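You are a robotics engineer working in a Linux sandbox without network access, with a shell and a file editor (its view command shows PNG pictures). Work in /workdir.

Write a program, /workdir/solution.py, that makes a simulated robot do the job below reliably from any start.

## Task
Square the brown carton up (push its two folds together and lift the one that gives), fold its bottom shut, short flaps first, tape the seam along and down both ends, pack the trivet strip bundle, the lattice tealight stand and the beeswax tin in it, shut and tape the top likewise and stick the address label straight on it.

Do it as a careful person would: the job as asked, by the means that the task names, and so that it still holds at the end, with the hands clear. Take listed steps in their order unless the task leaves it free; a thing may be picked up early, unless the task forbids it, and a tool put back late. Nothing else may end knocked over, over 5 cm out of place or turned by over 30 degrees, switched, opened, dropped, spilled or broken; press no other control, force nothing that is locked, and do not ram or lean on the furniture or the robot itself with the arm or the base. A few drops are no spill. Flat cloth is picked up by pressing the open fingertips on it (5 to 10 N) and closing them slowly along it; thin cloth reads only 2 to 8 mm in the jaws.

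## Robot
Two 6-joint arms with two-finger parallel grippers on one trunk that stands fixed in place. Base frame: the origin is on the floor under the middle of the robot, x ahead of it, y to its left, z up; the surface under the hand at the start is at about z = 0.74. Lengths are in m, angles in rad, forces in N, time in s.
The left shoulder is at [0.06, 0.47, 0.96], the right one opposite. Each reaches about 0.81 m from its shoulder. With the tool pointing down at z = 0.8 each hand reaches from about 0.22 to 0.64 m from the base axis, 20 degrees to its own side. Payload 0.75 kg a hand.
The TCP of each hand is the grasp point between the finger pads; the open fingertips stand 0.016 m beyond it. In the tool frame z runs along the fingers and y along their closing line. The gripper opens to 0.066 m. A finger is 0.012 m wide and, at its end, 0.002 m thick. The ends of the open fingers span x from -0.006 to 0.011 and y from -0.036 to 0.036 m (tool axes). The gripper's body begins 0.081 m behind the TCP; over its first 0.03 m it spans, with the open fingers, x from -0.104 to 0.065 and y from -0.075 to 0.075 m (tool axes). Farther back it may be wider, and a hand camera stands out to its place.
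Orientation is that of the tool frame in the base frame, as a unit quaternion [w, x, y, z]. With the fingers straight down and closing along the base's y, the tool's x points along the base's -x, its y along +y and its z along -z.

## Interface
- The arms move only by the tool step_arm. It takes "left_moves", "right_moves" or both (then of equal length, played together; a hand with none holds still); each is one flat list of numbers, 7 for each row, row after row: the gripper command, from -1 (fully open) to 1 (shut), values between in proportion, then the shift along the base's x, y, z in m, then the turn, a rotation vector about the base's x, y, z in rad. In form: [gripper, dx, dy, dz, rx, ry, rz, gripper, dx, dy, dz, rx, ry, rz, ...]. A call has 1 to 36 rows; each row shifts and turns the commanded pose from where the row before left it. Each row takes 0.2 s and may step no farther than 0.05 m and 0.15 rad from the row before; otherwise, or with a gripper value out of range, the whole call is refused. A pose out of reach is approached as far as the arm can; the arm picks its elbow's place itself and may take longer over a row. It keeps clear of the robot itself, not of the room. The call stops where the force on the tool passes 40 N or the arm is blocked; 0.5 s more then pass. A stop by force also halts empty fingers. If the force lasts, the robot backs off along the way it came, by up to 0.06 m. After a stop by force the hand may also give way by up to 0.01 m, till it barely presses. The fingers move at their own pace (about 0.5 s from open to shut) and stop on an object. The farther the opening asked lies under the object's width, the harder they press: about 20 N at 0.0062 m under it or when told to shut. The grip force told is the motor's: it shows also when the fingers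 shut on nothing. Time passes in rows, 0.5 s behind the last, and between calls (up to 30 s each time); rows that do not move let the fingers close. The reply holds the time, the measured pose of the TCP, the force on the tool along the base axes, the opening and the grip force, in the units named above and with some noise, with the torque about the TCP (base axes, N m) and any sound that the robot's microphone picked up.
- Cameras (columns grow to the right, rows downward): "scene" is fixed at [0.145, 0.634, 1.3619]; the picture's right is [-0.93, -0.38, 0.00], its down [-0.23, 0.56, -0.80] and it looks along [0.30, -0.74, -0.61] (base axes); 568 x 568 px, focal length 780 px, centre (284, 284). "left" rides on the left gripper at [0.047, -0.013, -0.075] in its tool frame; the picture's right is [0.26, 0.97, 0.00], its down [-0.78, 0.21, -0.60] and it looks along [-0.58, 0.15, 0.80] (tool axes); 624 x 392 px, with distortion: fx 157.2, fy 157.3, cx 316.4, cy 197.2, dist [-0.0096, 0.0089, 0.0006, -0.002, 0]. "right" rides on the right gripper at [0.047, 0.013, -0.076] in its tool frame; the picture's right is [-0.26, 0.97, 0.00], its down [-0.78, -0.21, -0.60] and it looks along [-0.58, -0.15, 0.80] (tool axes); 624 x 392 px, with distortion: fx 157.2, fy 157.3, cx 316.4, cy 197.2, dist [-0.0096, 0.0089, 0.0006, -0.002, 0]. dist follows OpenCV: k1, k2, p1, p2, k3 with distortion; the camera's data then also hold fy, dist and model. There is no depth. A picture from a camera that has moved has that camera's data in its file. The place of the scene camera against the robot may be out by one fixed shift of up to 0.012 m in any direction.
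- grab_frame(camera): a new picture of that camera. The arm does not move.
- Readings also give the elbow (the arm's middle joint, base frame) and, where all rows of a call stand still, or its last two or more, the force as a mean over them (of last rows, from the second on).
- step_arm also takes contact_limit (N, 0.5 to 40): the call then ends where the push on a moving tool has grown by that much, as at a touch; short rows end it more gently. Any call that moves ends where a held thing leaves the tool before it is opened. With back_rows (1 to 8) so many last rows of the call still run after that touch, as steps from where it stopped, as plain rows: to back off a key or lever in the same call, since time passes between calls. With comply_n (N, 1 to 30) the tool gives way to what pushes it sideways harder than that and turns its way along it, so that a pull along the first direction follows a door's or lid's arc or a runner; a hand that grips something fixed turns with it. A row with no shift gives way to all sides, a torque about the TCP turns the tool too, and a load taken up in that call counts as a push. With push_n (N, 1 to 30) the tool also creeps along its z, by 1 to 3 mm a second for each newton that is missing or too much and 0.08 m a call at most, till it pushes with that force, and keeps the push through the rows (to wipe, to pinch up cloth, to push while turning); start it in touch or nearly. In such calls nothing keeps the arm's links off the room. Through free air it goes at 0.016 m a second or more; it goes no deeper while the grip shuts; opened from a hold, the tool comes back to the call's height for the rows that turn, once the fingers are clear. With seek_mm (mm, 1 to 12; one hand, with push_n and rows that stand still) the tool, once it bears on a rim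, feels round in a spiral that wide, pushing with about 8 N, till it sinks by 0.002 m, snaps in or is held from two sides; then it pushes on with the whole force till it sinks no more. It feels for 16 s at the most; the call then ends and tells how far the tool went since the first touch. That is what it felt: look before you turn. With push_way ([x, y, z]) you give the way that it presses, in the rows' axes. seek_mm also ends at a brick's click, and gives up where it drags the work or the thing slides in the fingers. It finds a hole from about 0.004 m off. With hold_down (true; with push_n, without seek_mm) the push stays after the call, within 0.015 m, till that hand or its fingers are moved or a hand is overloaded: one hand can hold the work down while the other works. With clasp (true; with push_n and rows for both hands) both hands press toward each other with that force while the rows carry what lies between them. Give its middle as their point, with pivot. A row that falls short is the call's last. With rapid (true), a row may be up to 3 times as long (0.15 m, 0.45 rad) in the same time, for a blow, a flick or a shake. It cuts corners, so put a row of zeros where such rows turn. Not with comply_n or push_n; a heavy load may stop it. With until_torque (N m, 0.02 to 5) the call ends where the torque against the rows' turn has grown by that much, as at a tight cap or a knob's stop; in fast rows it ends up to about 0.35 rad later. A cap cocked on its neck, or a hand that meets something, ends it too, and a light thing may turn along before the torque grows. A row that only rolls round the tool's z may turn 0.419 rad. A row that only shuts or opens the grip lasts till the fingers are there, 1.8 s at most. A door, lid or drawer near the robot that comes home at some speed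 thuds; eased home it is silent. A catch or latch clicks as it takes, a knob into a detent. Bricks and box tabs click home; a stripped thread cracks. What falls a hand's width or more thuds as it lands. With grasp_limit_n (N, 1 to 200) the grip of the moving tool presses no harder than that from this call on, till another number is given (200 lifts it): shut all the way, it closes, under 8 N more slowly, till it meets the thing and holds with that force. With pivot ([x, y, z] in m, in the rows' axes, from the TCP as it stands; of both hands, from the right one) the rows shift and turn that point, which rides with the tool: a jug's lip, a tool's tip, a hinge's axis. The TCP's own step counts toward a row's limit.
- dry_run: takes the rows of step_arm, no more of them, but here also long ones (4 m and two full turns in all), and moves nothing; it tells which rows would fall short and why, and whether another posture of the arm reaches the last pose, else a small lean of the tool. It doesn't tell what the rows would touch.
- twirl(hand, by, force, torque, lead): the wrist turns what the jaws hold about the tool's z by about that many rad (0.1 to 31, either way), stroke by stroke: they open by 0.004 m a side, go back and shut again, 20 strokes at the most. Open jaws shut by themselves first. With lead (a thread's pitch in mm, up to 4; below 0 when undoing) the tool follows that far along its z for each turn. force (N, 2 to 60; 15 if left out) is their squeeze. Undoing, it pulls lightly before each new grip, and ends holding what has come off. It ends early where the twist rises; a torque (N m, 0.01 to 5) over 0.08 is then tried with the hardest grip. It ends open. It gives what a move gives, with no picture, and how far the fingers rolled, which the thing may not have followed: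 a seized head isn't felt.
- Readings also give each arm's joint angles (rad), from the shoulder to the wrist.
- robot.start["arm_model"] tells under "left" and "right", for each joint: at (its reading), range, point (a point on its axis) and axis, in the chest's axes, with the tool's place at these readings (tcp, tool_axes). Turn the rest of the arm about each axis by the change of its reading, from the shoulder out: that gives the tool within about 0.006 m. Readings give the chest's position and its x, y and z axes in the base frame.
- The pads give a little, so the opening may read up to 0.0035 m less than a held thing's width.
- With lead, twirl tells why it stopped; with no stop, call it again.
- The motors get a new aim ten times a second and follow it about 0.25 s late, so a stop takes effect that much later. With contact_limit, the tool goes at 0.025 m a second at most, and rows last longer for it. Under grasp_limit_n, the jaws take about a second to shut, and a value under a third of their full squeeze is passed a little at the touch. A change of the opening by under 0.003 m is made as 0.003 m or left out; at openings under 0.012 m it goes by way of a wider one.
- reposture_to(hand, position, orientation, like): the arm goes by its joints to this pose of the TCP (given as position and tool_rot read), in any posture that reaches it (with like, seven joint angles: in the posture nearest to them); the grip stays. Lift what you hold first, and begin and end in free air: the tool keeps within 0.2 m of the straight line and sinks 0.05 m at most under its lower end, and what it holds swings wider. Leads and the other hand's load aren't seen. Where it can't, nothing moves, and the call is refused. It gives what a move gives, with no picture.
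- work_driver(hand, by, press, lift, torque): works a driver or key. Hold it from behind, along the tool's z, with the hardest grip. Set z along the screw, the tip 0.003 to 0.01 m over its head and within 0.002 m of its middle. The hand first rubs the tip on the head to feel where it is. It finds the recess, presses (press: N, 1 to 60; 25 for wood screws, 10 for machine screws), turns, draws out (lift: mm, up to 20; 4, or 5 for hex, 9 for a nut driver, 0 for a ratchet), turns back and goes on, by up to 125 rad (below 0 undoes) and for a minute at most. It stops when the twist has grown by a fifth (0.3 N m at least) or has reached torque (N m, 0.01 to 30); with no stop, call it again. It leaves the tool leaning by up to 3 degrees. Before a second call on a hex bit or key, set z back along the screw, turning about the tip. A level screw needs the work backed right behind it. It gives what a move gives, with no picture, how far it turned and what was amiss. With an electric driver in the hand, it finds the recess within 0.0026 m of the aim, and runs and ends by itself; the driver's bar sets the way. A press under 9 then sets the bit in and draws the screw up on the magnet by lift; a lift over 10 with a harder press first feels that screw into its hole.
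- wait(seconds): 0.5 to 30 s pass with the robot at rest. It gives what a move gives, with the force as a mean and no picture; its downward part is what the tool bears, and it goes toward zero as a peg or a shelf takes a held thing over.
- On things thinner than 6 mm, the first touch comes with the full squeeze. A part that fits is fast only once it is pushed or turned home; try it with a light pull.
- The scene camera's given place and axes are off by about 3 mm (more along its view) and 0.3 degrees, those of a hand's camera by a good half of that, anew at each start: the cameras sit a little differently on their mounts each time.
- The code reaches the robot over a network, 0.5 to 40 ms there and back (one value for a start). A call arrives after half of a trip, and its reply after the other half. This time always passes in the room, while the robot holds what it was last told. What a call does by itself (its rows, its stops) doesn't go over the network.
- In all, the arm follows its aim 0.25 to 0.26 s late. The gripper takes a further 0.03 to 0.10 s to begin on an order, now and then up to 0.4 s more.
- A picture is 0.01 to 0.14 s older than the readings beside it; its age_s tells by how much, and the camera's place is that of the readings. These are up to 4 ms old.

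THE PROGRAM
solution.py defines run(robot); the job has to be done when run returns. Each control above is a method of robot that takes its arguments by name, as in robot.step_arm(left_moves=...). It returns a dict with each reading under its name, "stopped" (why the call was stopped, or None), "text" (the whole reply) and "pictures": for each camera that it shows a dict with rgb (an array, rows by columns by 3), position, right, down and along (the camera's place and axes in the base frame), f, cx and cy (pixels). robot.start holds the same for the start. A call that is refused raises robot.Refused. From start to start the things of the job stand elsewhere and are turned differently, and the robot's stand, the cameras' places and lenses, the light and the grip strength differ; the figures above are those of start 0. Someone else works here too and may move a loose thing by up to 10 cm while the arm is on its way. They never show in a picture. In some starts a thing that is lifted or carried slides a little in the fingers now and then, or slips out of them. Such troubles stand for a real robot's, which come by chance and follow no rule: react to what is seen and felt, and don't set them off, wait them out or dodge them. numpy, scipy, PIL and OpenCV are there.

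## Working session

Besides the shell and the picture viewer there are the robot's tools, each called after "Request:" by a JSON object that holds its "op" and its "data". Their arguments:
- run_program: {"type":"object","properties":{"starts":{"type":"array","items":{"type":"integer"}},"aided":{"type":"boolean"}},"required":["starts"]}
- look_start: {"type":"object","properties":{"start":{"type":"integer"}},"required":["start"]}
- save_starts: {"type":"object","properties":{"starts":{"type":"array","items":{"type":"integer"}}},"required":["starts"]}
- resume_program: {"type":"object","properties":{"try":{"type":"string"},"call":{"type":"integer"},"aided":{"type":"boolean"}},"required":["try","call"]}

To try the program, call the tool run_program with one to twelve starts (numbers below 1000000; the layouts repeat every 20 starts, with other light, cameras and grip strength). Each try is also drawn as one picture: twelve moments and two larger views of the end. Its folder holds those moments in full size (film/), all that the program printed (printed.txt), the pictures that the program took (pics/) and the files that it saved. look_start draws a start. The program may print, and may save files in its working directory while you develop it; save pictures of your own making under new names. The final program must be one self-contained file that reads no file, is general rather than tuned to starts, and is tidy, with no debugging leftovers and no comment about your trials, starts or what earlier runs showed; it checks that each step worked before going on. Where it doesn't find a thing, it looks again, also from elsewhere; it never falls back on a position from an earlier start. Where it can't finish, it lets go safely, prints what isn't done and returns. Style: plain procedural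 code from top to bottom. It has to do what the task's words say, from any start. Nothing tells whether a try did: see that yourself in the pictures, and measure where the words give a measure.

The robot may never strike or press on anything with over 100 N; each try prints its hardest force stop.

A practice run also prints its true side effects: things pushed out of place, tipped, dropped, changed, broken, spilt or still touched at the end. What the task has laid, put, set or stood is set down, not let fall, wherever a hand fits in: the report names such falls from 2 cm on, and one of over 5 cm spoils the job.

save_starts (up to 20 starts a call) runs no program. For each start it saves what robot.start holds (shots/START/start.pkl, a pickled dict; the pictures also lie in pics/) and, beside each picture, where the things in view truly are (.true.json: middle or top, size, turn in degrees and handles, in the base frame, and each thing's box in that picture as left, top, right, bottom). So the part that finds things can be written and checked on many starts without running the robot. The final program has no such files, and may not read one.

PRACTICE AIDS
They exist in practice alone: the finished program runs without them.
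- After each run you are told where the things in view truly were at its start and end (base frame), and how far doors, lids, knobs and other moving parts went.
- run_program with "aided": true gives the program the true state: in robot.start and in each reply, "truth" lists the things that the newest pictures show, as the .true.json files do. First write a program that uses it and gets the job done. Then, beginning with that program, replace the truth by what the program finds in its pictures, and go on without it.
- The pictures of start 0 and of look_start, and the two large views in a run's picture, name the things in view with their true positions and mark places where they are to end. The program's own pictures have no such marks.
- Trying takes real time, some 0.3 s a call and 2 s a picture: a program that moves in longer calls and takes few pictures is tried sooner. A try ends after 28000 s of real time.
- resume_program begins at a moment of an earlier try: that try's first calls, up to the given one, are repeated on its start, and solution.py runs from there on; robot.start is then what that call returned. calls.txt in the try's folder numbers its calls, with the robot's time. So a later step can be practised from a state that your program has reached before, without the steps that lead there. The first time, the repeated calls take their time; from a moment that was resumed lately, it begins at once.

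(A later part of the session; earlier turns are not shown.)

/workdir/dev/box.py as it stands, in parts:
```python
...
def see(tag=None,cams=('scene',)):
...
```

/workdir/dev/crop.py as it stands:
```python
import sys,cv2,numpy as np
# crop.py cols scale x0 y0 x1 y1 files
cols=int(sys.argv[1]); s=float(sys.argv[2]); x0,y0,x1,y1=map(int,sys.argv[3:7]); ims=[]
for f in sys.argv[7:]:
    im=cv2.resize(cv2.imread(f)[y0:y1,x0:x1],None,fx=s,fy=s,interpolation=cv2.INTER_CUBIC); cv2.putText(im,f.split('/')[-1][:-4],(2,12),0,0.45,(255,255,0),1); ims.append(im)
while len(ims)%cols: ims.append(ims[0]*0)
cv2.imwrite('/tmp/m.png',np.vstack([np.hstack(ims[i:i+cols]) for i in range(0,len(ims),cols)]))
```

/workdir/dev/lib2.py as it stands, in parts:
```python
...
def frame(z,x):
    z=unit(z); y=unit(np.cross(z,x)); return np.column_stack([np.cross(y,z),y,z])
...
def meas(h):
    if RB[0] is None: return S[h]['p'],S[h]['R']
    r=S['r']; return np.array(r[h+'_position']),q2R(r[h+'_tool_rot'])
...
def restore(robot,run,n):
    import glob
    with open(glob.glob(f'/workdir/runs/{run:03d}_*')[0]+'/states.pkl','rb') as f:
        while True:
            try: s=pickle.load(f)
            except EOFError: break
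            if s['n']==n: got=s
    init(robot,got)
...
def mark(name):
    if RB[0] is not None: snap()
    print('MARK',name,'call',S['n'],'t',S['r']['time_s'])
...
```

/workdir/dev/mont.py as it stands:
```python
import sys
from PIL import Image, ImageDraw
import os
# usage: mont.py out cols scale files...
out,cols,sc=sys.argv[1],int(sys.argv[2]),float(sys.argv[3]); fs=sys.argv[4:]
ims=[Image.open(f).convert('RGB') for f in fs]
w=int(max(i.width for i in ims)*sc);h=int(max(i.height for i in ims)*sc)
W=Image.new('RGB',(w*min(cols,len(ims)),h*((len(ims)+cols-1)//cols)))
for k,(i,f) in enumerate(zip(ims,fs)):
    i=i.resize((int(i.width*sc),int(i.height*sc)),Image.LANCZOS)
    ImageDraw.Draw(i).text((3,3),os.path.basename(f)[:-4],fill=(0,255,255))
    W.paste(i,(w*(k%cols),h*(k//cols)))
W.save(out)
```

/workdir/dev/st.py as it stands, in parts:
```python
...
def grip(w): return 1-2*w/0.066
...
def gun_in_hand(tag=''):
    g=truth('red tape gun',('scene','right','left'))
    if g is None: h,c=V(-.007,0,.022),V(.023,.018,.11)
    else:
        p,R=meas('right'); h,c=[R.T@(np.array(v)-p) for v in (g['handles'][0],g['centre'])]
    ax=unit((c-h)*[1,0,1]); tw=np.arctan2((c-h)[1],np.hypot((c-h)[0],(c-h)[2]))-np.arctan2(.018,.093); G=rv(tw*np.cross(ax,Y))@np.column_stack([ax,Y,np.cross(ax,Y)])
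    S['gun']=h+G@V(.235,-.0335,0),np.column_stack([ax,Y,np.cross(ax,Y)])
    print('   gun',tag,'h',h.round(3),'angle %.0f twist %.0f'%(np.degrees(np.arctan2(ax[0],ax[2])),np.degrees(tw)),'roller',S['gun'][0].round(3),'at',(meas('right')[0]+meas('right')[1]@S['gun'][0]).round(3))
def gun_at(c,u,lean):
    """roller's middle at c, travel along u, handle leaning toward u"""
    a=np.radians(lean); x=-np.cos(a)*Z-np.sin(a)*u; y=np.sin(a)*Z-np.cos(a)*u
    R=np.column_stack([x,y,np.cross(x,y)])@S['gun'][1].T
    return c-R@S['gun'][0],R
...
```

View /tmp/m.png

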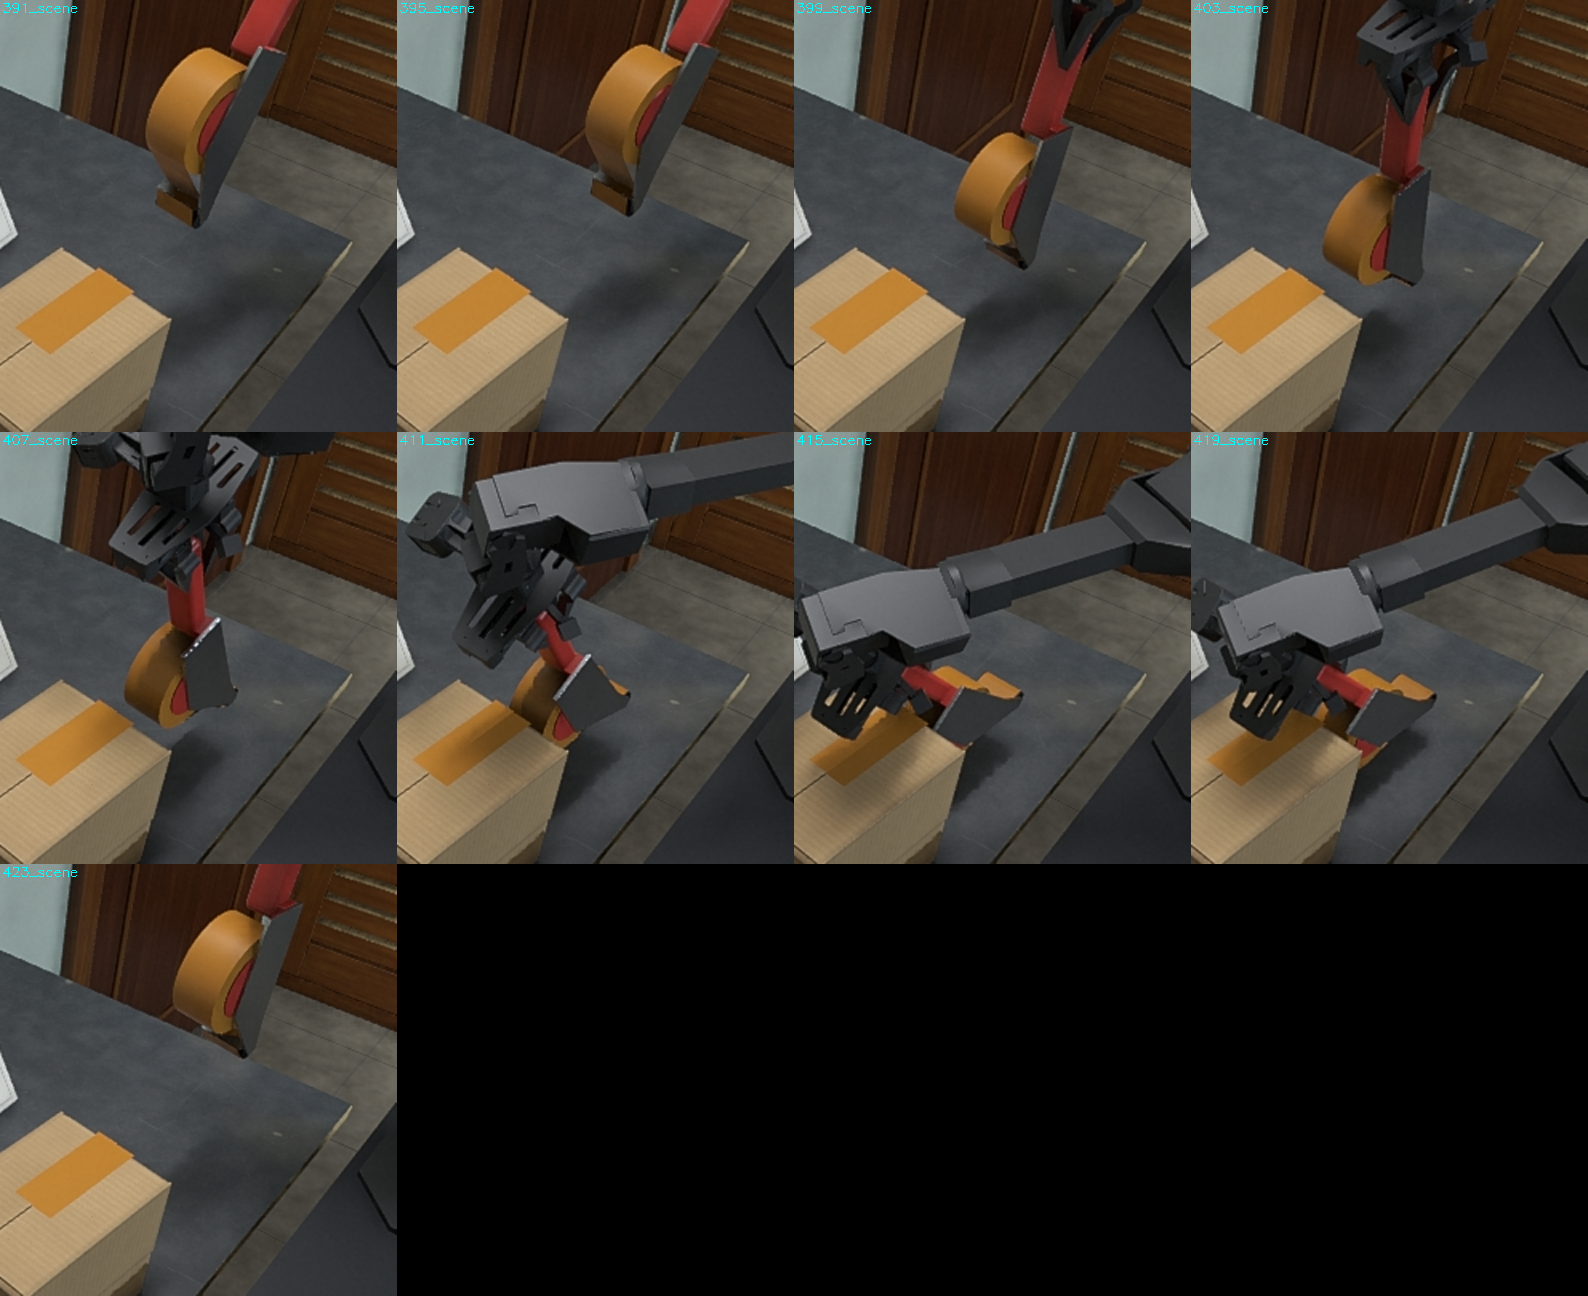

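```bash
cd /workdir/runs/049_start2/pics; ls *right.png; python3 ../../../dev/crop.py 2 3.5 280 0 500 170 $(ls *right.png | head -4)
```

```text
387_right.png
392_right.png
396_right.png
400_right.png
404_right.png
408_right.png
412_right.png
416_right.png
420_right.png
424_right.png
```

View /tmp/m.png

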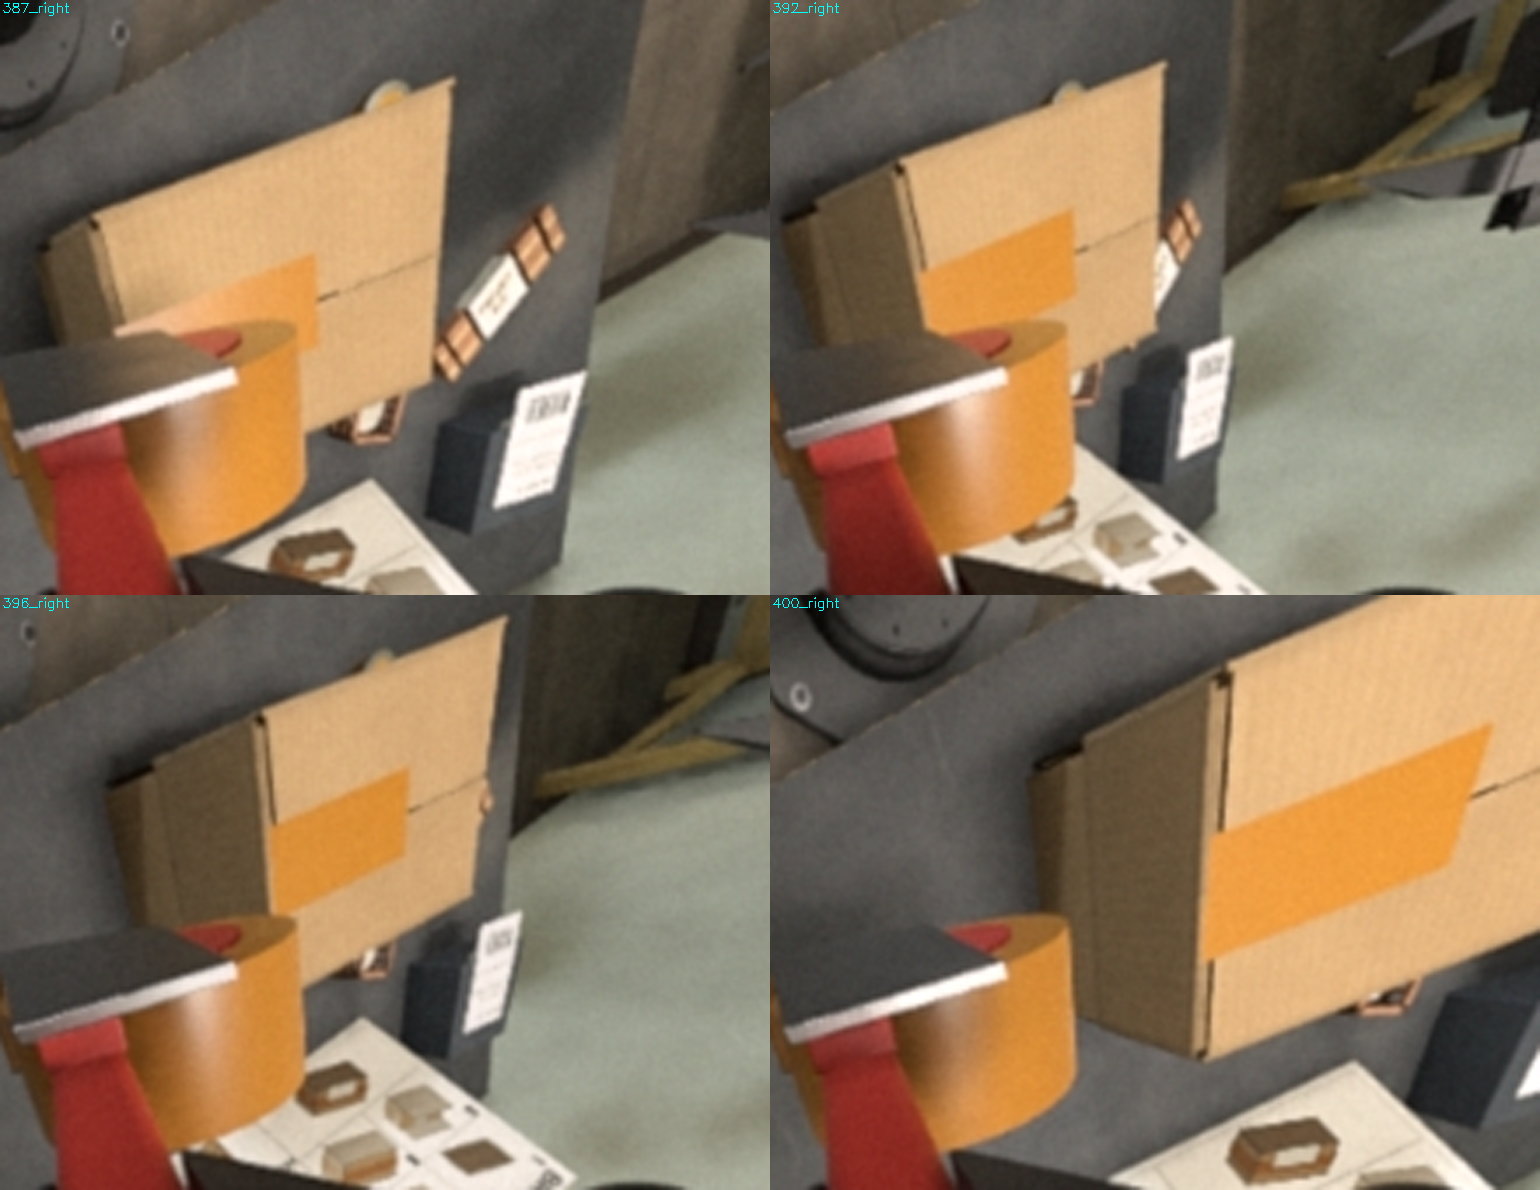

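```bash
cd /workdir
cat > solution.py <<'E'
import sys; sys.path.insert(0,'/workdir/dev')
from st import *
@guard
def run(robot):
    restore(robot,49,376); st=see('start'); p,R,th,_=st; u=R[:,0]; top=p+0.0523*Z
    e=top+0.1085*u
    def at(c,lean,tag,step=0.008):
        r=go(right=gun_at(c,u,lean)+(1,),step=step,free=False); gun_in_hand(); q=see(tag)[0]
        if RB[0]: 
            m=meas('right'); d=m[0]+m[1]@S['gun'][0]-q; print('      roller X %.4f Y %.4f Z %.4f'%(d@u,d@R[:,1],d[2]))
        return r
    at(e-0.06*u+0.06*Z,30,'over',0.03); at(e-0.06*u+0.03*Z,30,'above'); 
    at(e-0.06*u+0.006*Z,30,'on'); at(e-0.01*u+0.006*Z,40,'edge')
    for b,lean in ((30,45),(60,50),(90,55)):
        n=np.cos(np.radians(b))*Z+np.sin(np.radians(b))*u
        at(e+0.005*n,lean,b)
    for d in (0.015,0.03,0.045): r=at(e+(0.005-d*0.15)*u-d*Z,55,d)
    mark('wall')
    for d in (0.03,0.06,0.08,0.10,0.12,0.15): at(e+d*u-0.045*Z,45,d,0.02); pic('right')
    at(e+0.19*u-0.07*Z,10,'look',0.02); pic('right')
    mark('free')
E
dev/dry | grep -v gun | tail -8
```

```text
0.03 n=387 t=387 [ 0.37  -0.11   0.861] yaw -97 Z [-0.  0. -1.] th 89 bb=90 fb=90 lb=90 rb=90 
0.06 n=389 t=387 [ 0.37  -0.11   0.861] yaw -97 Z [-0.  0. -1.] th 89 bb=90 fb=90 lb=90 rb=90 
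0.08 n=391 t=387 [ 0.37  -0.11   0.861] yaw -97 Z [-0.  0. -1.] th 89 bb=90 fb=90 lb=90 rb=90 
0.1 n=393 t=387 [ 0.37  -0.11   0.861] yaw -97 Z [-0.  0. -1.] th 89 bb=90 fb=90 lb=90 rb=90 
0.12 n=395 t=387 [ 0.37  -0.11   0.861] yaw -97 Z [-0.  0. -1.] th 89 bb=90 fb=90 lb=90 rb=90 
0.15 n=397 t=387 [ 0.37  -0.11   0.861] yaw -97 Z [-0.  0. -1.] th 89 bb=90 fb=90 lb=90 rb=90 
look n=399 t=387 [ 0.37  -0.11   0.861] yaw -97 Z [-0.  0. -1.] th 89 bb=90 fb=90 lb=90 rb=90 
MARK free call 400 t 386.9
```

```bash
cd /workdir; tail -2 runs/049_start2/calls.txt
```

```text
375 386.9 s grab_frame
376 386.9 s grab_frame
```

Request:
{"op": "resume_program", "data": {"try": "049_start2", "call": 376, "aided": true}}

```text
start 2: the program ran to its end; ended at 408 s after 59 calls; force stops 0; side effects: order gun is still touched; picture: runs/050_start2/film.png
truly, at the start (base frame, m): brown carton middle [0.371, -0.112, 0.742], turned -94.0 degrees; trivet strip bundle middle [0.488, 0.189, 0.749], turned 120.0 degrees; brown carton inside top [0.326, -0.11, 0.813], turned -94.0 degrees; lattice tealight stand middle [0.52, 0.034, 0.76], turned -112.0 degrees; beeswax tin middle [0.327, 0.083, 0.75], turned 36.0 degrees; address label middle [0.62, 0.187, 0.815], turned -103.0 degrees; brown carton left bottom flap middle [0.291, -0.072, 0.748], turned to 0.0 degrees (shut 90.0, open 0.0); brown carton front bottom flap middle [0.285, -0.107, 0.742], turned to 0.0 degrees (shut 90.0, open 0.0); brown carton left wall middle [0.373, -0.077, 0.748], turned to 2.0 degrees (shut 90.0, open 0.0); brown carton back bottom flap middle [0.276, -0.247, 0.751], turned to 0.0 degrees (shut 90.0, open 0.0); brown carton back wall middle [0.362, -0.252, 0.751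], turned to 178.0 degrees (shut 90.0, open 0.0); brown carton left top flap middle [0.455, -0.082, 0.748], turned to 0.0 degrees (shut 90.0, open 0.0); brown carton front top flap middle [0.457, -0.118, 0.742], turned to 0.0 degrees (shut 90.0, open 0.0); label feeder middle [0.645, 0.181, 0.777], turned -103.0 degrees; brown carton back top flap middle [0.448, -0.257, 0.751], turned to 0.0 degrees (shut 90.0, open 0.0); leaflet middle [0.694, -0.167, 0.873], turned -91.0 degrees
truly, at the end (base frame, m): brown carton middle [0.3, -0.09, 0.861], turned -97.0 degrees; trivet strip bundle middle [0.488, 0.189, 0.749], turned 120.0 degrees; brown carton inside top [0.371, -0.099, 0.906], turned -97.0 degrees; lattice tealight stand middle [0.522, 0.038, 0.76], turned -114.0 degrees; beeswax tin middle [0.327, 0.083, 0.75], turned 36.0 degrees; address label middle [0.62, 0.187, 0.815], turned -103.0 degrees; red tape gun middle [0.33, -0.377, 0.99], turned 94.0 degrees; brown carton left bottom flap middle [0.38, -0.029, 0.908], turned to 90.0 degrees (shut 90.0, open 0.0); brown carton left wall middle [0.385, 0.007, 0.861], turned to 89.4 degrees (shut 90.0, open 0.0); brown carton front bottom flap middle [0.335, -0.094, 0.912], turned to 90.3 degrees (shut 90.0, open 0.0); brown carton back bottom flap middle [0.407, -0.105, 0.912], turned to 90.3 degrees (shut 90.0, open 0.0); brown carton left top flap middle [0.385, 0.006, 0.779], turned to 1.2 degrees (shut 90.0, open 0.0); brown carton back wall middle [0.442, -0.109, 0.861], turned to 90.6 degrees (shut 90.0, open 0.0); brown carton right bottom flap middle [0.363, -0.17, 0.908], turned to 90.0 degrees (shut 90.0, open 0.0); brown carton front top flap middle [0.3, -0.09, 0.775], turned to 0.0 degrees (shut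 90.0, open 0.0); brown carton right wall middle [0.358, -0.206, 0.861], turned to 89.4 degrees (shut 90.0, open 0.0)
truly, parts that move: brown carton left bottom flap turns from 90 (shut) to 0 (open) degrees: 0 at the start, 0 to 90 on the way, 90 at the end; brown carton front bottom flap turns from 90 (shut) to 0 (open) degrees: 0 at the start, 0 to 90.3 on the way, 90.3 at the end; brown carton left wall turns from 90 (shut) to 0 (open) degrees: 2 at the start, 2 to 89.4 on the way, 89.4 at the end; brown carton back bottom flap turns from 90 (shut) to 0 (open) degrees: 0 at the start, 0 to 90.3 on the way, 90.3 at the end; brown carton back wall turns from 90 (shut) to 0 (open) degrees: 178 at the start, 90.6 to 178 on the way, 90.6 at the end; brown carton left top flap turns from 90 (shut) to 0 (open) degrees: 0 at the start, 0 to 1.2 on the way, 1.2 at the end; brown carton front top flap turns from 90 (shut) to 0 (open) degrees: 0 at the start, 0 to 0 on the way, 0 at the end; brown carton back top flap turns from 90 (shut) to 0 (open) degrees: 0 at the start, 0 to 0 on the way, 0 at the end
```

```bash
cd /workdir; dev/p 120 | grep -v '^   gun' ; cd runs/050_start2/pics; python3 ../../../dev/crop.py 4 1.8 280 0 500 190 $(ls *right.png | tail -8); cp /tmp/m.png /tmp/a.png; python3 ../../../dev/crop.py 6 2 330 170 460 300 $(ls *scene.png | awk 'NR%2==1' | tail -16 | head -12); python3 ../../../dev/mont.py /tmp/b.png 1 1 /tmp/a.png /tmp/m.png 2>/dev/null || echo fail
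```

```text
/workdir/runs/050_start2
start n=377 t=387 [ 0.37  -0.11   0.861] yaw -97 Z [-0.  0. -1.] th 89 bb=90 fb=90 lb=90 rb=90 
over n=380 t=388 [ 0.37  -0.11   0.861] yaw -97 Z [-0.  0. -1.] th 89 bb=90 fb=90 lb=90 rb=90 
      roller X 0.0522 Y -0.0019 Z 0.1122
above n=383 t=390 [ 0.37  -0.11   0.861] yaw -97 Z [-0.  0. -1.] th 89 bb=90 fb=90 lb=90 rb=90 
      roller X 0.0492 Y -0.0013 Z 0.0812
on n=386 t=391 [ 0.37  -0.11   0.861] yaw -97 Z [-0.  0. -1.] th 89 bb=90 fb=90 lb=90 rb=90 
      roller X 0.0456 Y -0.0032 Z 0.0630
edge n=389 t=394 [ 0.37  -0.11   0.861] yaw -97 Z [-0.  0. -1.] th 89 bb=90 fb=90 lb=90 rb=90 
      roller X 0.0977 Y -0.0092 Z 0.0630
30 n=392 t=396 [ 0.37  -0.109  0.861] yaw -97 Z [ 0.  0. -1.] th 89 bb=90 fb=90 lb=90 rb=90 
      roller X 0.1147 Y -0.0115 Z 0.0569
60 n=395 t=397 [ 0.37  -0.108  0.861] yaw -97 Z [-0.  0. -1.] th 89 bb=90 fb=90 lb=90 rb=90 
      roller X 0.1225 Y -0.0044 Z 0.0498
90 n=398 t=398 [ 0.371 -0.107  0.861] yaw -97 Z [-0.  0. -1.] th 89 bb=90 fb=90 lb=90 rb=90 
      roller X 0.1219 Y -0.0091 Z 0.0472
0.015 n=401 t=399 [ 0.371 -0.105  0.861] yaw -97 Z [-0.  0. -1.] th 89 bb=90 fb=90 lb=90 rb=90 
      roller X 0.1219 Y -0.0054 Z 0.0310
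0.03 n=404 t=400 [ 0.371 -0.102  0.861] yaw -97 Z [-0.  0. -1.] th 89 bb=90 fb=90 lb=90 rb=90 
      roller X 0.1224 Y -0.0033 Z 0.0160
0.045 n=407 t=401 [ 0.371 -0.1    0.861] yaw -97 Z [ 0.  0. -1.] th 89 bb=90 fb=90 lb=90 rb=90 
      roller X 0.1219 Y -0.0075 Z 0.0014
MARK wall call 407 t 401.0
0.03 n=410 t=402 [ 0.371 -0.099  0.861] yaw -97 Z [-0.  0. -1.] th 89 bb=90 fb=90 lb=90 rb=90 
      roller X 0.1511 Y 0.0014 Z 0.0048
0.06 n=414 t=403 [ 0.371 -0.099  0.861] yaw -97 Z [-0.  0. -1.] th 89 bb=90 fb=90 lb=90 rb=90 
      roller X 0.1820 Y -0.0035 Z 0.0021
0.08 n=418 t=404 [ 0.371 -0.099  0.861] yaw -97 Z [-0.  0. -1.] th 89 bb=90 fb=90 lb=90 rb=90 
      roller X 0.2031 Y -0.0040 Z 0.0021
0.1 n=422 t=405 [ 0.371 -0.099  0.861] yaw -97 Z [-0.  0. -1.] th 89 bb=90 fb=90 lb=90 rb=90 
      roller X 0.2240 Y -0.0044 Z 0.0029
0.12 n=426 t=405 [ 0.371 -0.099  0.861] yaw -97 Z [-0.  0. -1.] th 89 bb=90 fb=90 lb=90 rb=90 
      roller X 0.2441 Y -0.0021 Z 0.0038
0.15 n=430 t=406 [ 0.371 -0.099  0.861] yaw -97 Z [-0.  0. -1.] th 89 bb=90 fb=90 lb=90 rb=90 
      roller X 0.2753 Y -0.0056 Z 0.0021
look n=434 t=408 [ 0.371 -0.099  0.861] yaw -97 Z [-0.  0. -1.] th 89 bb=90 fb=90 lb=90 rb=90 
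      roller X 0.3024 Y 0.0147 Z -0.0200
MARK free call 435 t 408.1
```

View /tmp/b.png

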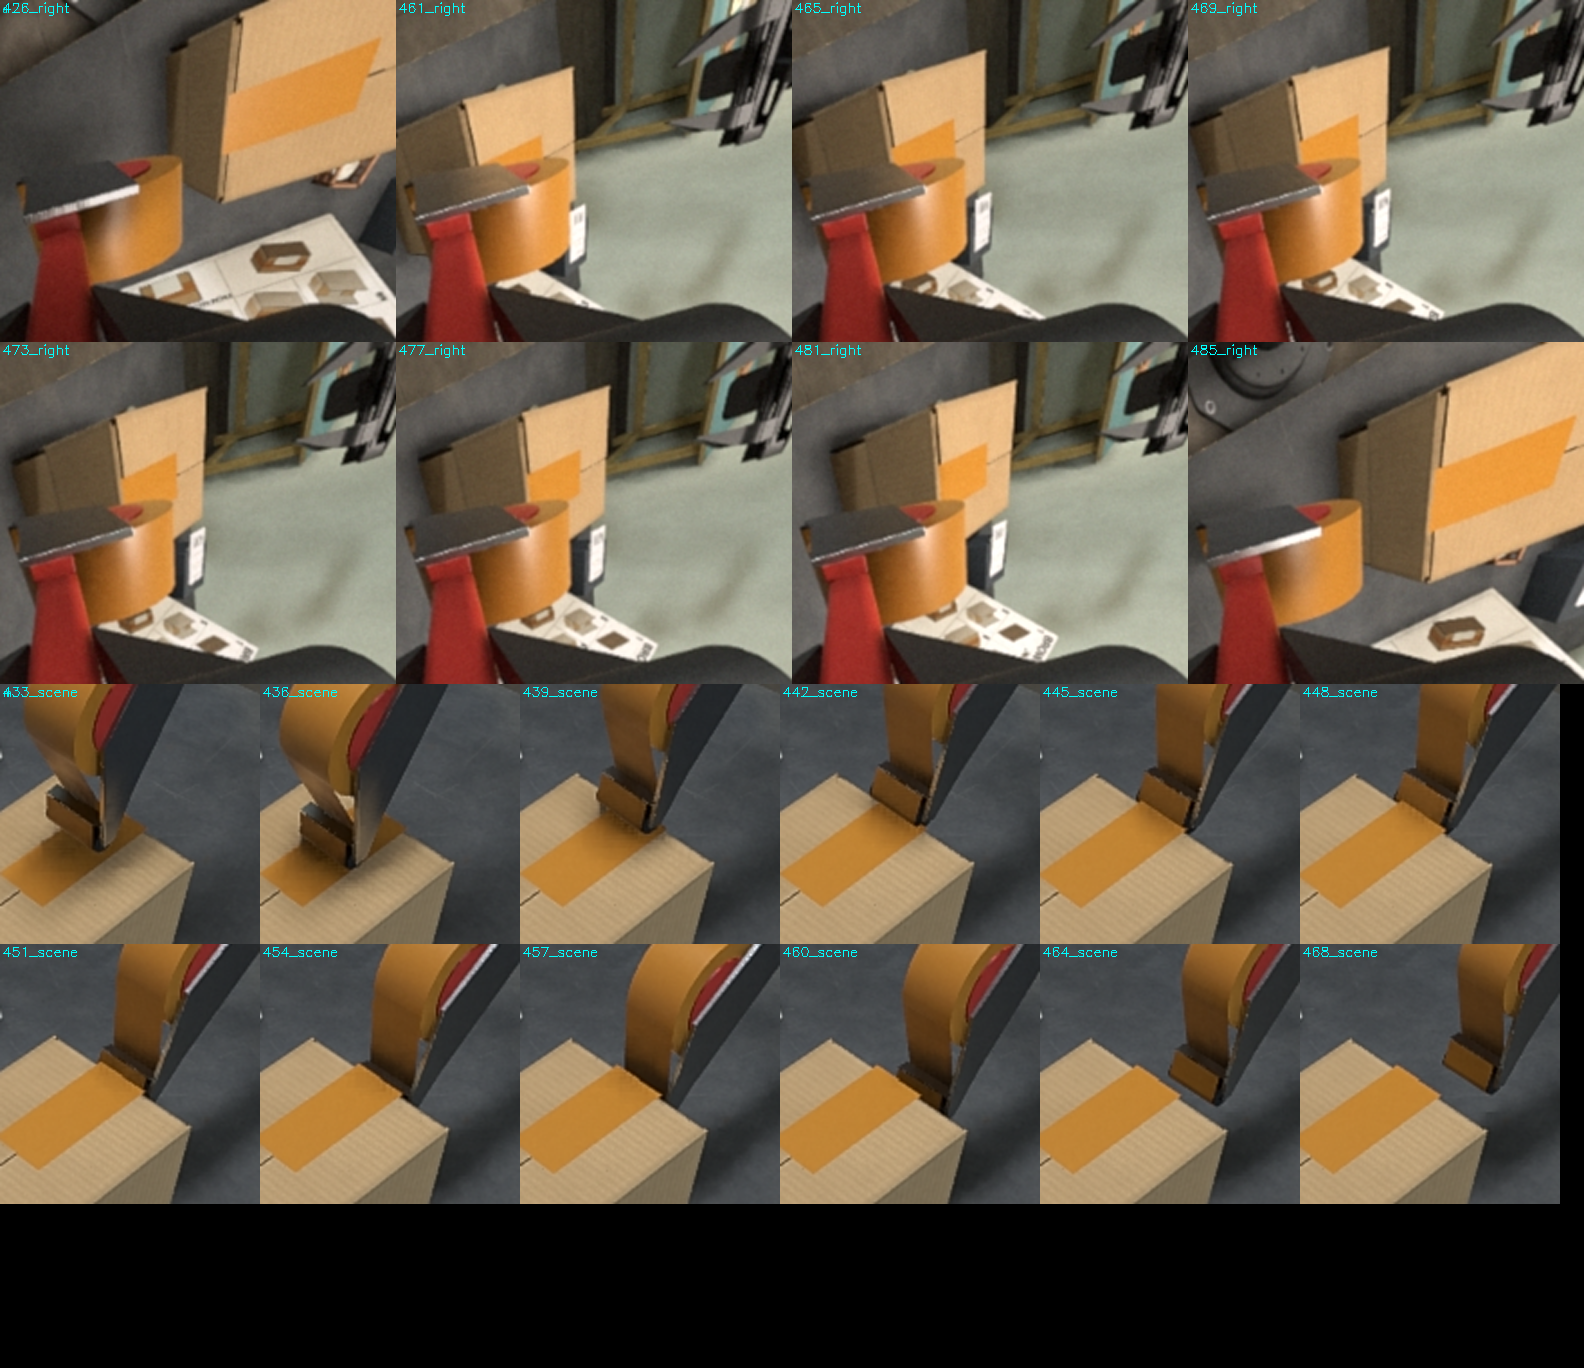

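```bash
cd /workdir
cat >> dev/st.py <<'E'
def roller(tag,R=None):
    gun_in_hand(); q,R,_,_=see(tag)
    if RB[0]:
        m=meas('right'); d=m[0]+m[1]@S['gun'][0]-q; print('      roller X %.4f Y %.4f Z %.4f'%(d@R[:,0],d@R[:,1],d[2]),'F',np.round(S['r']['right_force']),'e',((m[0]-S['right']['p'])*1000).round(0))
E
cat > solution.py <<'E'
import sys; sys.path.insert(0,'/workdir/dev')
from st import *
@guard
def run(robot):
    restore(robot,50,435); st=see('start'); p,R,th,_=st; u=R[:,0]; top=p+0.0523*Z
    e=top+0.1085*u
    T=frame(-Z+u,Z)
    def hold(x,up,F=0): return top+x*u+up*Z-T@V(-0.006,0,0.016),T,grip(0.05),-F*Z
    go(left=hold(-0.09,0.04)); go(left=hold(-0.09,0.0,15),step=0.01,free=False)
    def at(c,lean,F,tag,step=0.008):
        go(right=gun_at(c,u,lean)+(1,F),step=step,free=False); roller(tag)
    at(e+0.1*u+0.06*Z,30,O,'over',0.03); at(e-0.14*u+0.06*Z,30,O,'over',0.03); at(e-0.14*u+0.03*Z,30,O,'above'); 
    at(e-0.14*u+0.011*Z,30,-5*Z,'on'); at(e-0.1*u+0.011*Z,30,-5*Z,'on'); at(e-0.01*u+0.011*Z,45,-4*Z,'edge')
    for b,lean in ((45,60),(90,75)):
        n=np.cos(np.radians(b))*Z+np.sin(np.radians(b))*u
        at(e+0.011*n,lean,-4*n,b)
    for d in (0.015,0.03,0.045): r=at(e+0.011*u-d*Z,75,-5*u,d)
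    mark('wall')
    for d in (0.03,0.06,0.08,0.10,0.12,0.15): at(e+d*u-0.045*Z,45,O,d,0.02); pic('right')
    at(e+0.19*u-0.07*Z,10,O,'look',0.02); pic('right')
    mark('free')
E
dev/dry | grep -v gun | tail -4
```

```text
0.12 n=457 t=408 [ 0.371 -0.099  0.861] yaw -97 Z [-0.  0. -1.] th 89 bb=90 fb=90 lb=90 rb=90 
0.15 n=459 t=408 [ 0.371 -0.099  0.861] yaw -97 Z [-0.  0. -1.] th 89 bb=90 fb=90 lb=90 rb=90 
look n=461 t=408 [ 0.371 -0.099  0.861] yaw -97 Z [-0.  0. -1.] th 89 bb=90 fb=90 lb=90 rb=90 
MARK free call 462 t 408.1
```

Request:
{"op": "resume_program", "data": {"try": "050_start2", "call": 435, "aided": true}}

```text
start 2: the program ran to its end; ended at 440 s after 64 calls; force stops 0; side effects: order carton back bottom is still touched; order carton front bottom is still touched; order gun is still touched; picture: runs/051_start2/film.png
truly, at the start (base frame, m): brown carton middle [0.371, -0.112, 0.742], turned -94.0 degrees; trivet strip bundle middle [0.488, 0.189, 0.749], turned 120.0 degrees; brown carton inside top [0.326, -0.11, 0.813], turned -94.0 degrees; lattice tealight stand middle [0.52, 0.034, 0.76], turned -112.0 degrees; beeswax tin middle [0.327, 0.083, 0.75], turned 36.0 degrees; address label middle [0.62, 0.187, 0.815], turned -103.0 degrees; brown carton left bottom flap middle [0.291, -0.072, 0.748], turned to 0.0 degrees (shut 90.0, open 0.0); brown carton front bottom flap middle [0.285, -0.107, 0.742], turned to 0.0 degrees (shut 90.0, open 0.0); brown carton left wall middle [0.373, -0.077, 0.748], turned to 2.0 degrees (shut 90.0, open 0.0); brown carton back bottom flap middle [0.276, -0.247, 0.751], turned to 0.0 degrees (shut 90.0, open 0.0); brown carton back wall middle [0.362, -0.252,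 0.751], turned to 178.0 degrees (shut 90.0, open 0.0); brown carton left top flap middle [0.455, -0.082, 0.748], turned to 0.0 degrees (shut 90.0, open 0.0); brown carton front top flap middle [0.457, -0.118, 0.742], turned to 0.0 degrees (shut 90.0, open 0.0); label feeder middle [0.645, 0.181, 0.777], turned -103.0 degrees; brown carton back top flap middle [0.448, -0.257, 0.751], turned to 0.0 degrees (shut 90.0, open 0.0); leaflet middle [0.694, -0.167, 0.873], turned -91.0 degrees
truly, at the end (base frame, m): brown carton middle [0.301, -0.09, 0.861], turned -97.0 degrees; trivet strip bundle middle [0.488, 0.189, 0.749], turned 120.0 degrees; brown carton inside top [0.372, -0.099, 0.906], turned -97.0 degrees; lattice tealight stand middle [0.522, 0.038, 0.76], turned -114.0 degrees; beeswax tin middle [0.327, 0.083, 0.75], turned 36.0 degrees; address label middle [0.62, 0.187, 0.815], turned -103.0 degrees; brown carton left bottom flap middle [0.381, -0.029, 0.908], turned to 90.0 degrees (shut 90.0, open 0.0); brown carton left wall middle [0.386, 0.006, 0.861], turned to 89.4 degrees (shut 90.0, open 0.0); brown carton front bottom flap middle [0.337, -0.095, 0.912], turned to 90.3 degrees (shut 90.0, open 0.0); brown carton back bottom flap middle [0.408, -0.105, 0.912], turned to 90.3 degrees (shut 90.0, open 0.0); brown carton back wall middle [0.444, -0.11, 0.861], turned to 90.6 degrees (shut 90.0, open 0.0); red tape gun middle [0.327, -0.355, 0.988], turned 104.0 degrees; brown carton left top flap middle [0.386, 0.005, 0.779], turned to 1.2 degrees (shut 90.0, open 0.0); brown carton right bottom flap middle [0.364, -0.171, 0.908], turned to 90.0 degrees (shut 90.0, open 0.0); brown carton front top flap middle [0.301, -0.09, 0.775], turned to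 -0.5 degrees (shut 90.0, open 0.0); brown carton right wall middle [0.359, -0.206, 0.861], turned to 89.4 degrees (shut 90.0, open 0.0)
truly, parts that move: brown carton left bottom flap turns from 90 (shut) to 0 (open) degrees: 0 at the start, 0 to 90 on the way, 90 at the end; brown carton front bottom flap turns from 90 (shut) to 0 (open) degrees: 0 at the start, 0 to 90.3 on the way, 90.3 at the end; brown carton left wall turns from 90 (shut) to 0 (open) degrees: 2 at the start, 2 to 89.4 on the way, 89.4 at the end; brown carton back bottom flap turns from 90 (shut) to 0 (open) degrees: 0 at the start, 0 to 90.3 on the way, 90.3 at the end; brown carton back wall turns from 90 (shut) to 0 (open) degrees: 178 at the start, 90.6 to 178 on the way, 90.6 at the end; brown carton left top flap turns from 90 (shut) to 0 (open) degrees: 0 at the start, 0 to 1.2 on the way, 1.2 at the end; brown carton front top flap turns from 90 (shut) to 0 (open) degrees: 0 at the start, -0.6 to 0 on the way, -0.5 at the end; brown carton back top flap turns from 90 (shut) to 0 (open) degrees: 0 at the start, 0 to 0 on the way, 0 at the end
```

```bash
cd /workdir; dev/p 120 | sed 's/Z \[.*th 89.*//; s/roller \[.*//' | paste -sd' ' | sed 's/   gun  h/\n/g' | cut -c1-200; cd runs/051_start2/pics; python3 ../../../dev/crop.py 4 1.7 280 0 500 190 $(ls *right.png | tail -8); cp /tmp/m.png /tmp/a.png; python3 ../../../dev/crop.py 6 1.5 300 150 470 310 $(ls *scene.png | awk 'NR%2==1' | tail -18 | head -18); python3 - <<'E'
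from PIL import Image
a,b=Image.open('/tmp/a.png'),Image.open('/tmp/m.png'); c=Image.new('RGB',(max(a.width,b.width),a.height+b.height)); c.paste(a,(0,0)); c.paste(b,(0,a.height)); c.save('/tmp/b.png')
E
```

```text
/workdir/runs/051_start2 start n=436 t=408 [ 0.371 -0.099  0.861] yaw -97  
 [-0.007  0.004  0.019] angle 3 twist 1  over n=441 t=412 [ 0.372 -0.1    0.861] yaw -97        roller X 0.2120 Y -0.0007 Z 0.1133 F [ -5.   1. -11.] e [-1. -1. -0.] 
 [-0.005  0.001  0.02 ] angle 4 twist -0  over n=444 t=414 [ 0.372 -0.1    0.861] yaw -97        roller X -0.0262 Y 0.0107 Z 0.1057 F [ -6.  -6. -12.] e [-2.  2. -2.] 
 [-0.005  0.001  0.019] angle 5 twist -0  above n=447 t=416 [ 0.372 -0.1    0.861] yaw -97        roller X -0.0333 Y 0.0020 Z 0.0787 F [9. 6. 3.] e [ 1.  2. -3.]    SOUND 448 heard rip 
 [-0.005  0.001  0.019] angle 4 twist 1  on n=450 t=417 [ 0.372 -0.1    0.861] yaw -97        roller X -0.0374 Y -0.0011 Z 0.0639 F [5. 4. 8.] e [-0.  1. -2.]    SOUND 451 heard rip 
 [-0.006  0.001  0.019] angle 4 twist 1  on n=453 t=419 [ 0.372 -0.1    0.861] yaw -97        roller X 0.0020 Y 0.0031 Z 0.0632 F [6. 5. 5.] e [-1.  2. -2.]    SOUND 454 heard rip 
 [-0.009  0.006  0.018] angle 1 twist 3  edge n=456 t=423 [ 0.372 -0.1    0.861] yaw -97        roller X 0.0971 Y -0.0143 Z 0.0632 F [6. 1. 0.] e [-0. -2. -4.]    SOUND 457 heard snap 
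 [-0.013  0.006  0.017] angle 0 twist 1  45 n=459 t=426 [ 0.372 -0.1    0.861] yaw -97        roller X 0.1223 Y -0.0089 Z 0.0484 F [ 1. -0. -1.] e [ 0.  1. -4.] 
 [-0.016  0.006  0.017] angle -1 twist -1  90 n=462 t=429 [ 0.372 -0.1    0.861] yaw -97        roller X 0.1224 Y -0.0084 Z 0.0349 F [ 2.  0. -1.] e [ 2.  3. -2.] 
 [-0.016  0.005  0.018] angle -0 twist -2  0.015 n=465 t=430 [ 0.372 -0.1    0.861] yaw -97        roller X 0.1211 Y 0.0010 Z 0.0221 F [ 0. -2. -0.] e [ 2.  2. -2.] 
 [-0.017  0.005  0.018] angle -1 twist -4  0.03 n=468 t=430 [ 0.372 -0.1    0.861] yaw -97        roller X 0.1214 Y -0.0013 Z 0.0098 F [ 1. -3. -0.] e [ 1.  2. -3.] 
 [-0.017  0.004  0.017] angle -1 twist -5  0.045 n=471 t=431 [ 0.372 -0.1    0.861] yaw -97        roller X 0.1227 Y -0.0013 Z -0.0066 F [ 1. -3. -2.] e [ 1.  2. -3.] MARK wall call 471 t 431.3 
 [-0.01   0.005  0.019] angle 1 twist -4  0.03 n=474 t=433 [ 0.372 -0.1    0.861] yaw -97        roller X 0.1362 Y 0.0115 Z 0.0066 F [ 0. -1. -8.] e [-1. -0.  0.] 
 [-0.011  0.005  0.019] angle 1 twist -4  0.06 n=478 t=434 [ 0.372 -0.1    0.861] yaw -97        roller X 0.1722 Y -0.0002 Z 0.0048 F [-5.  3. -7.] e [-1. -2. -1.] 
 [-0.011  0.004  0.019] angle 1 twist -4  0.08 n=482 t=435 [ 0.372 -0.1    0.861] yaw -97        roller X 0.1930 Y -0.0061 Z 0.0040 F [-4.  3. -6.] e [ 1. -2. -1.] 
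 [-0.011  0.004  0.019] angle 0 twist -4  0.1 n=486 t=436 [ 0.372 -0.1    0.861] yaw -97        roller X 0.2146 Y -0.0043 Z 0.0041 F [-4.  3. -8.] e [ 1. -3. -0.] 
 [-0.011  0.004  0.019] angle 1 twist -4  0.12 n=490 t=437 [ 0.372 -0.1    0.861] yaw -97        roller X 0.2327 Y -0.0044 Z 0.0041 F [-4.  4. -8.] e [ 1. -1. -1.] 
 [-0.012  0.004  0.02 ] angle 0 twist -4  0.15 n=494 t=438 [ 0.372 -0.1    0.861] yaw -97        roller X 0.2619 Y -0.0043 Z 0.0041 F [-4.  4. -7.] e [ 1. -1. -0.] 
 [-0.005  0.003  0.022] angle 3 twist -4  look n=498 t=440 [ 0.372 -0.1    0.861] yaw -97        roller X 0.2929 Y 0.0184 Z -0.0194 F [ -6.  -1. -10.] e [-1.  3.  1.] MARK free call 499 t 439.5
```

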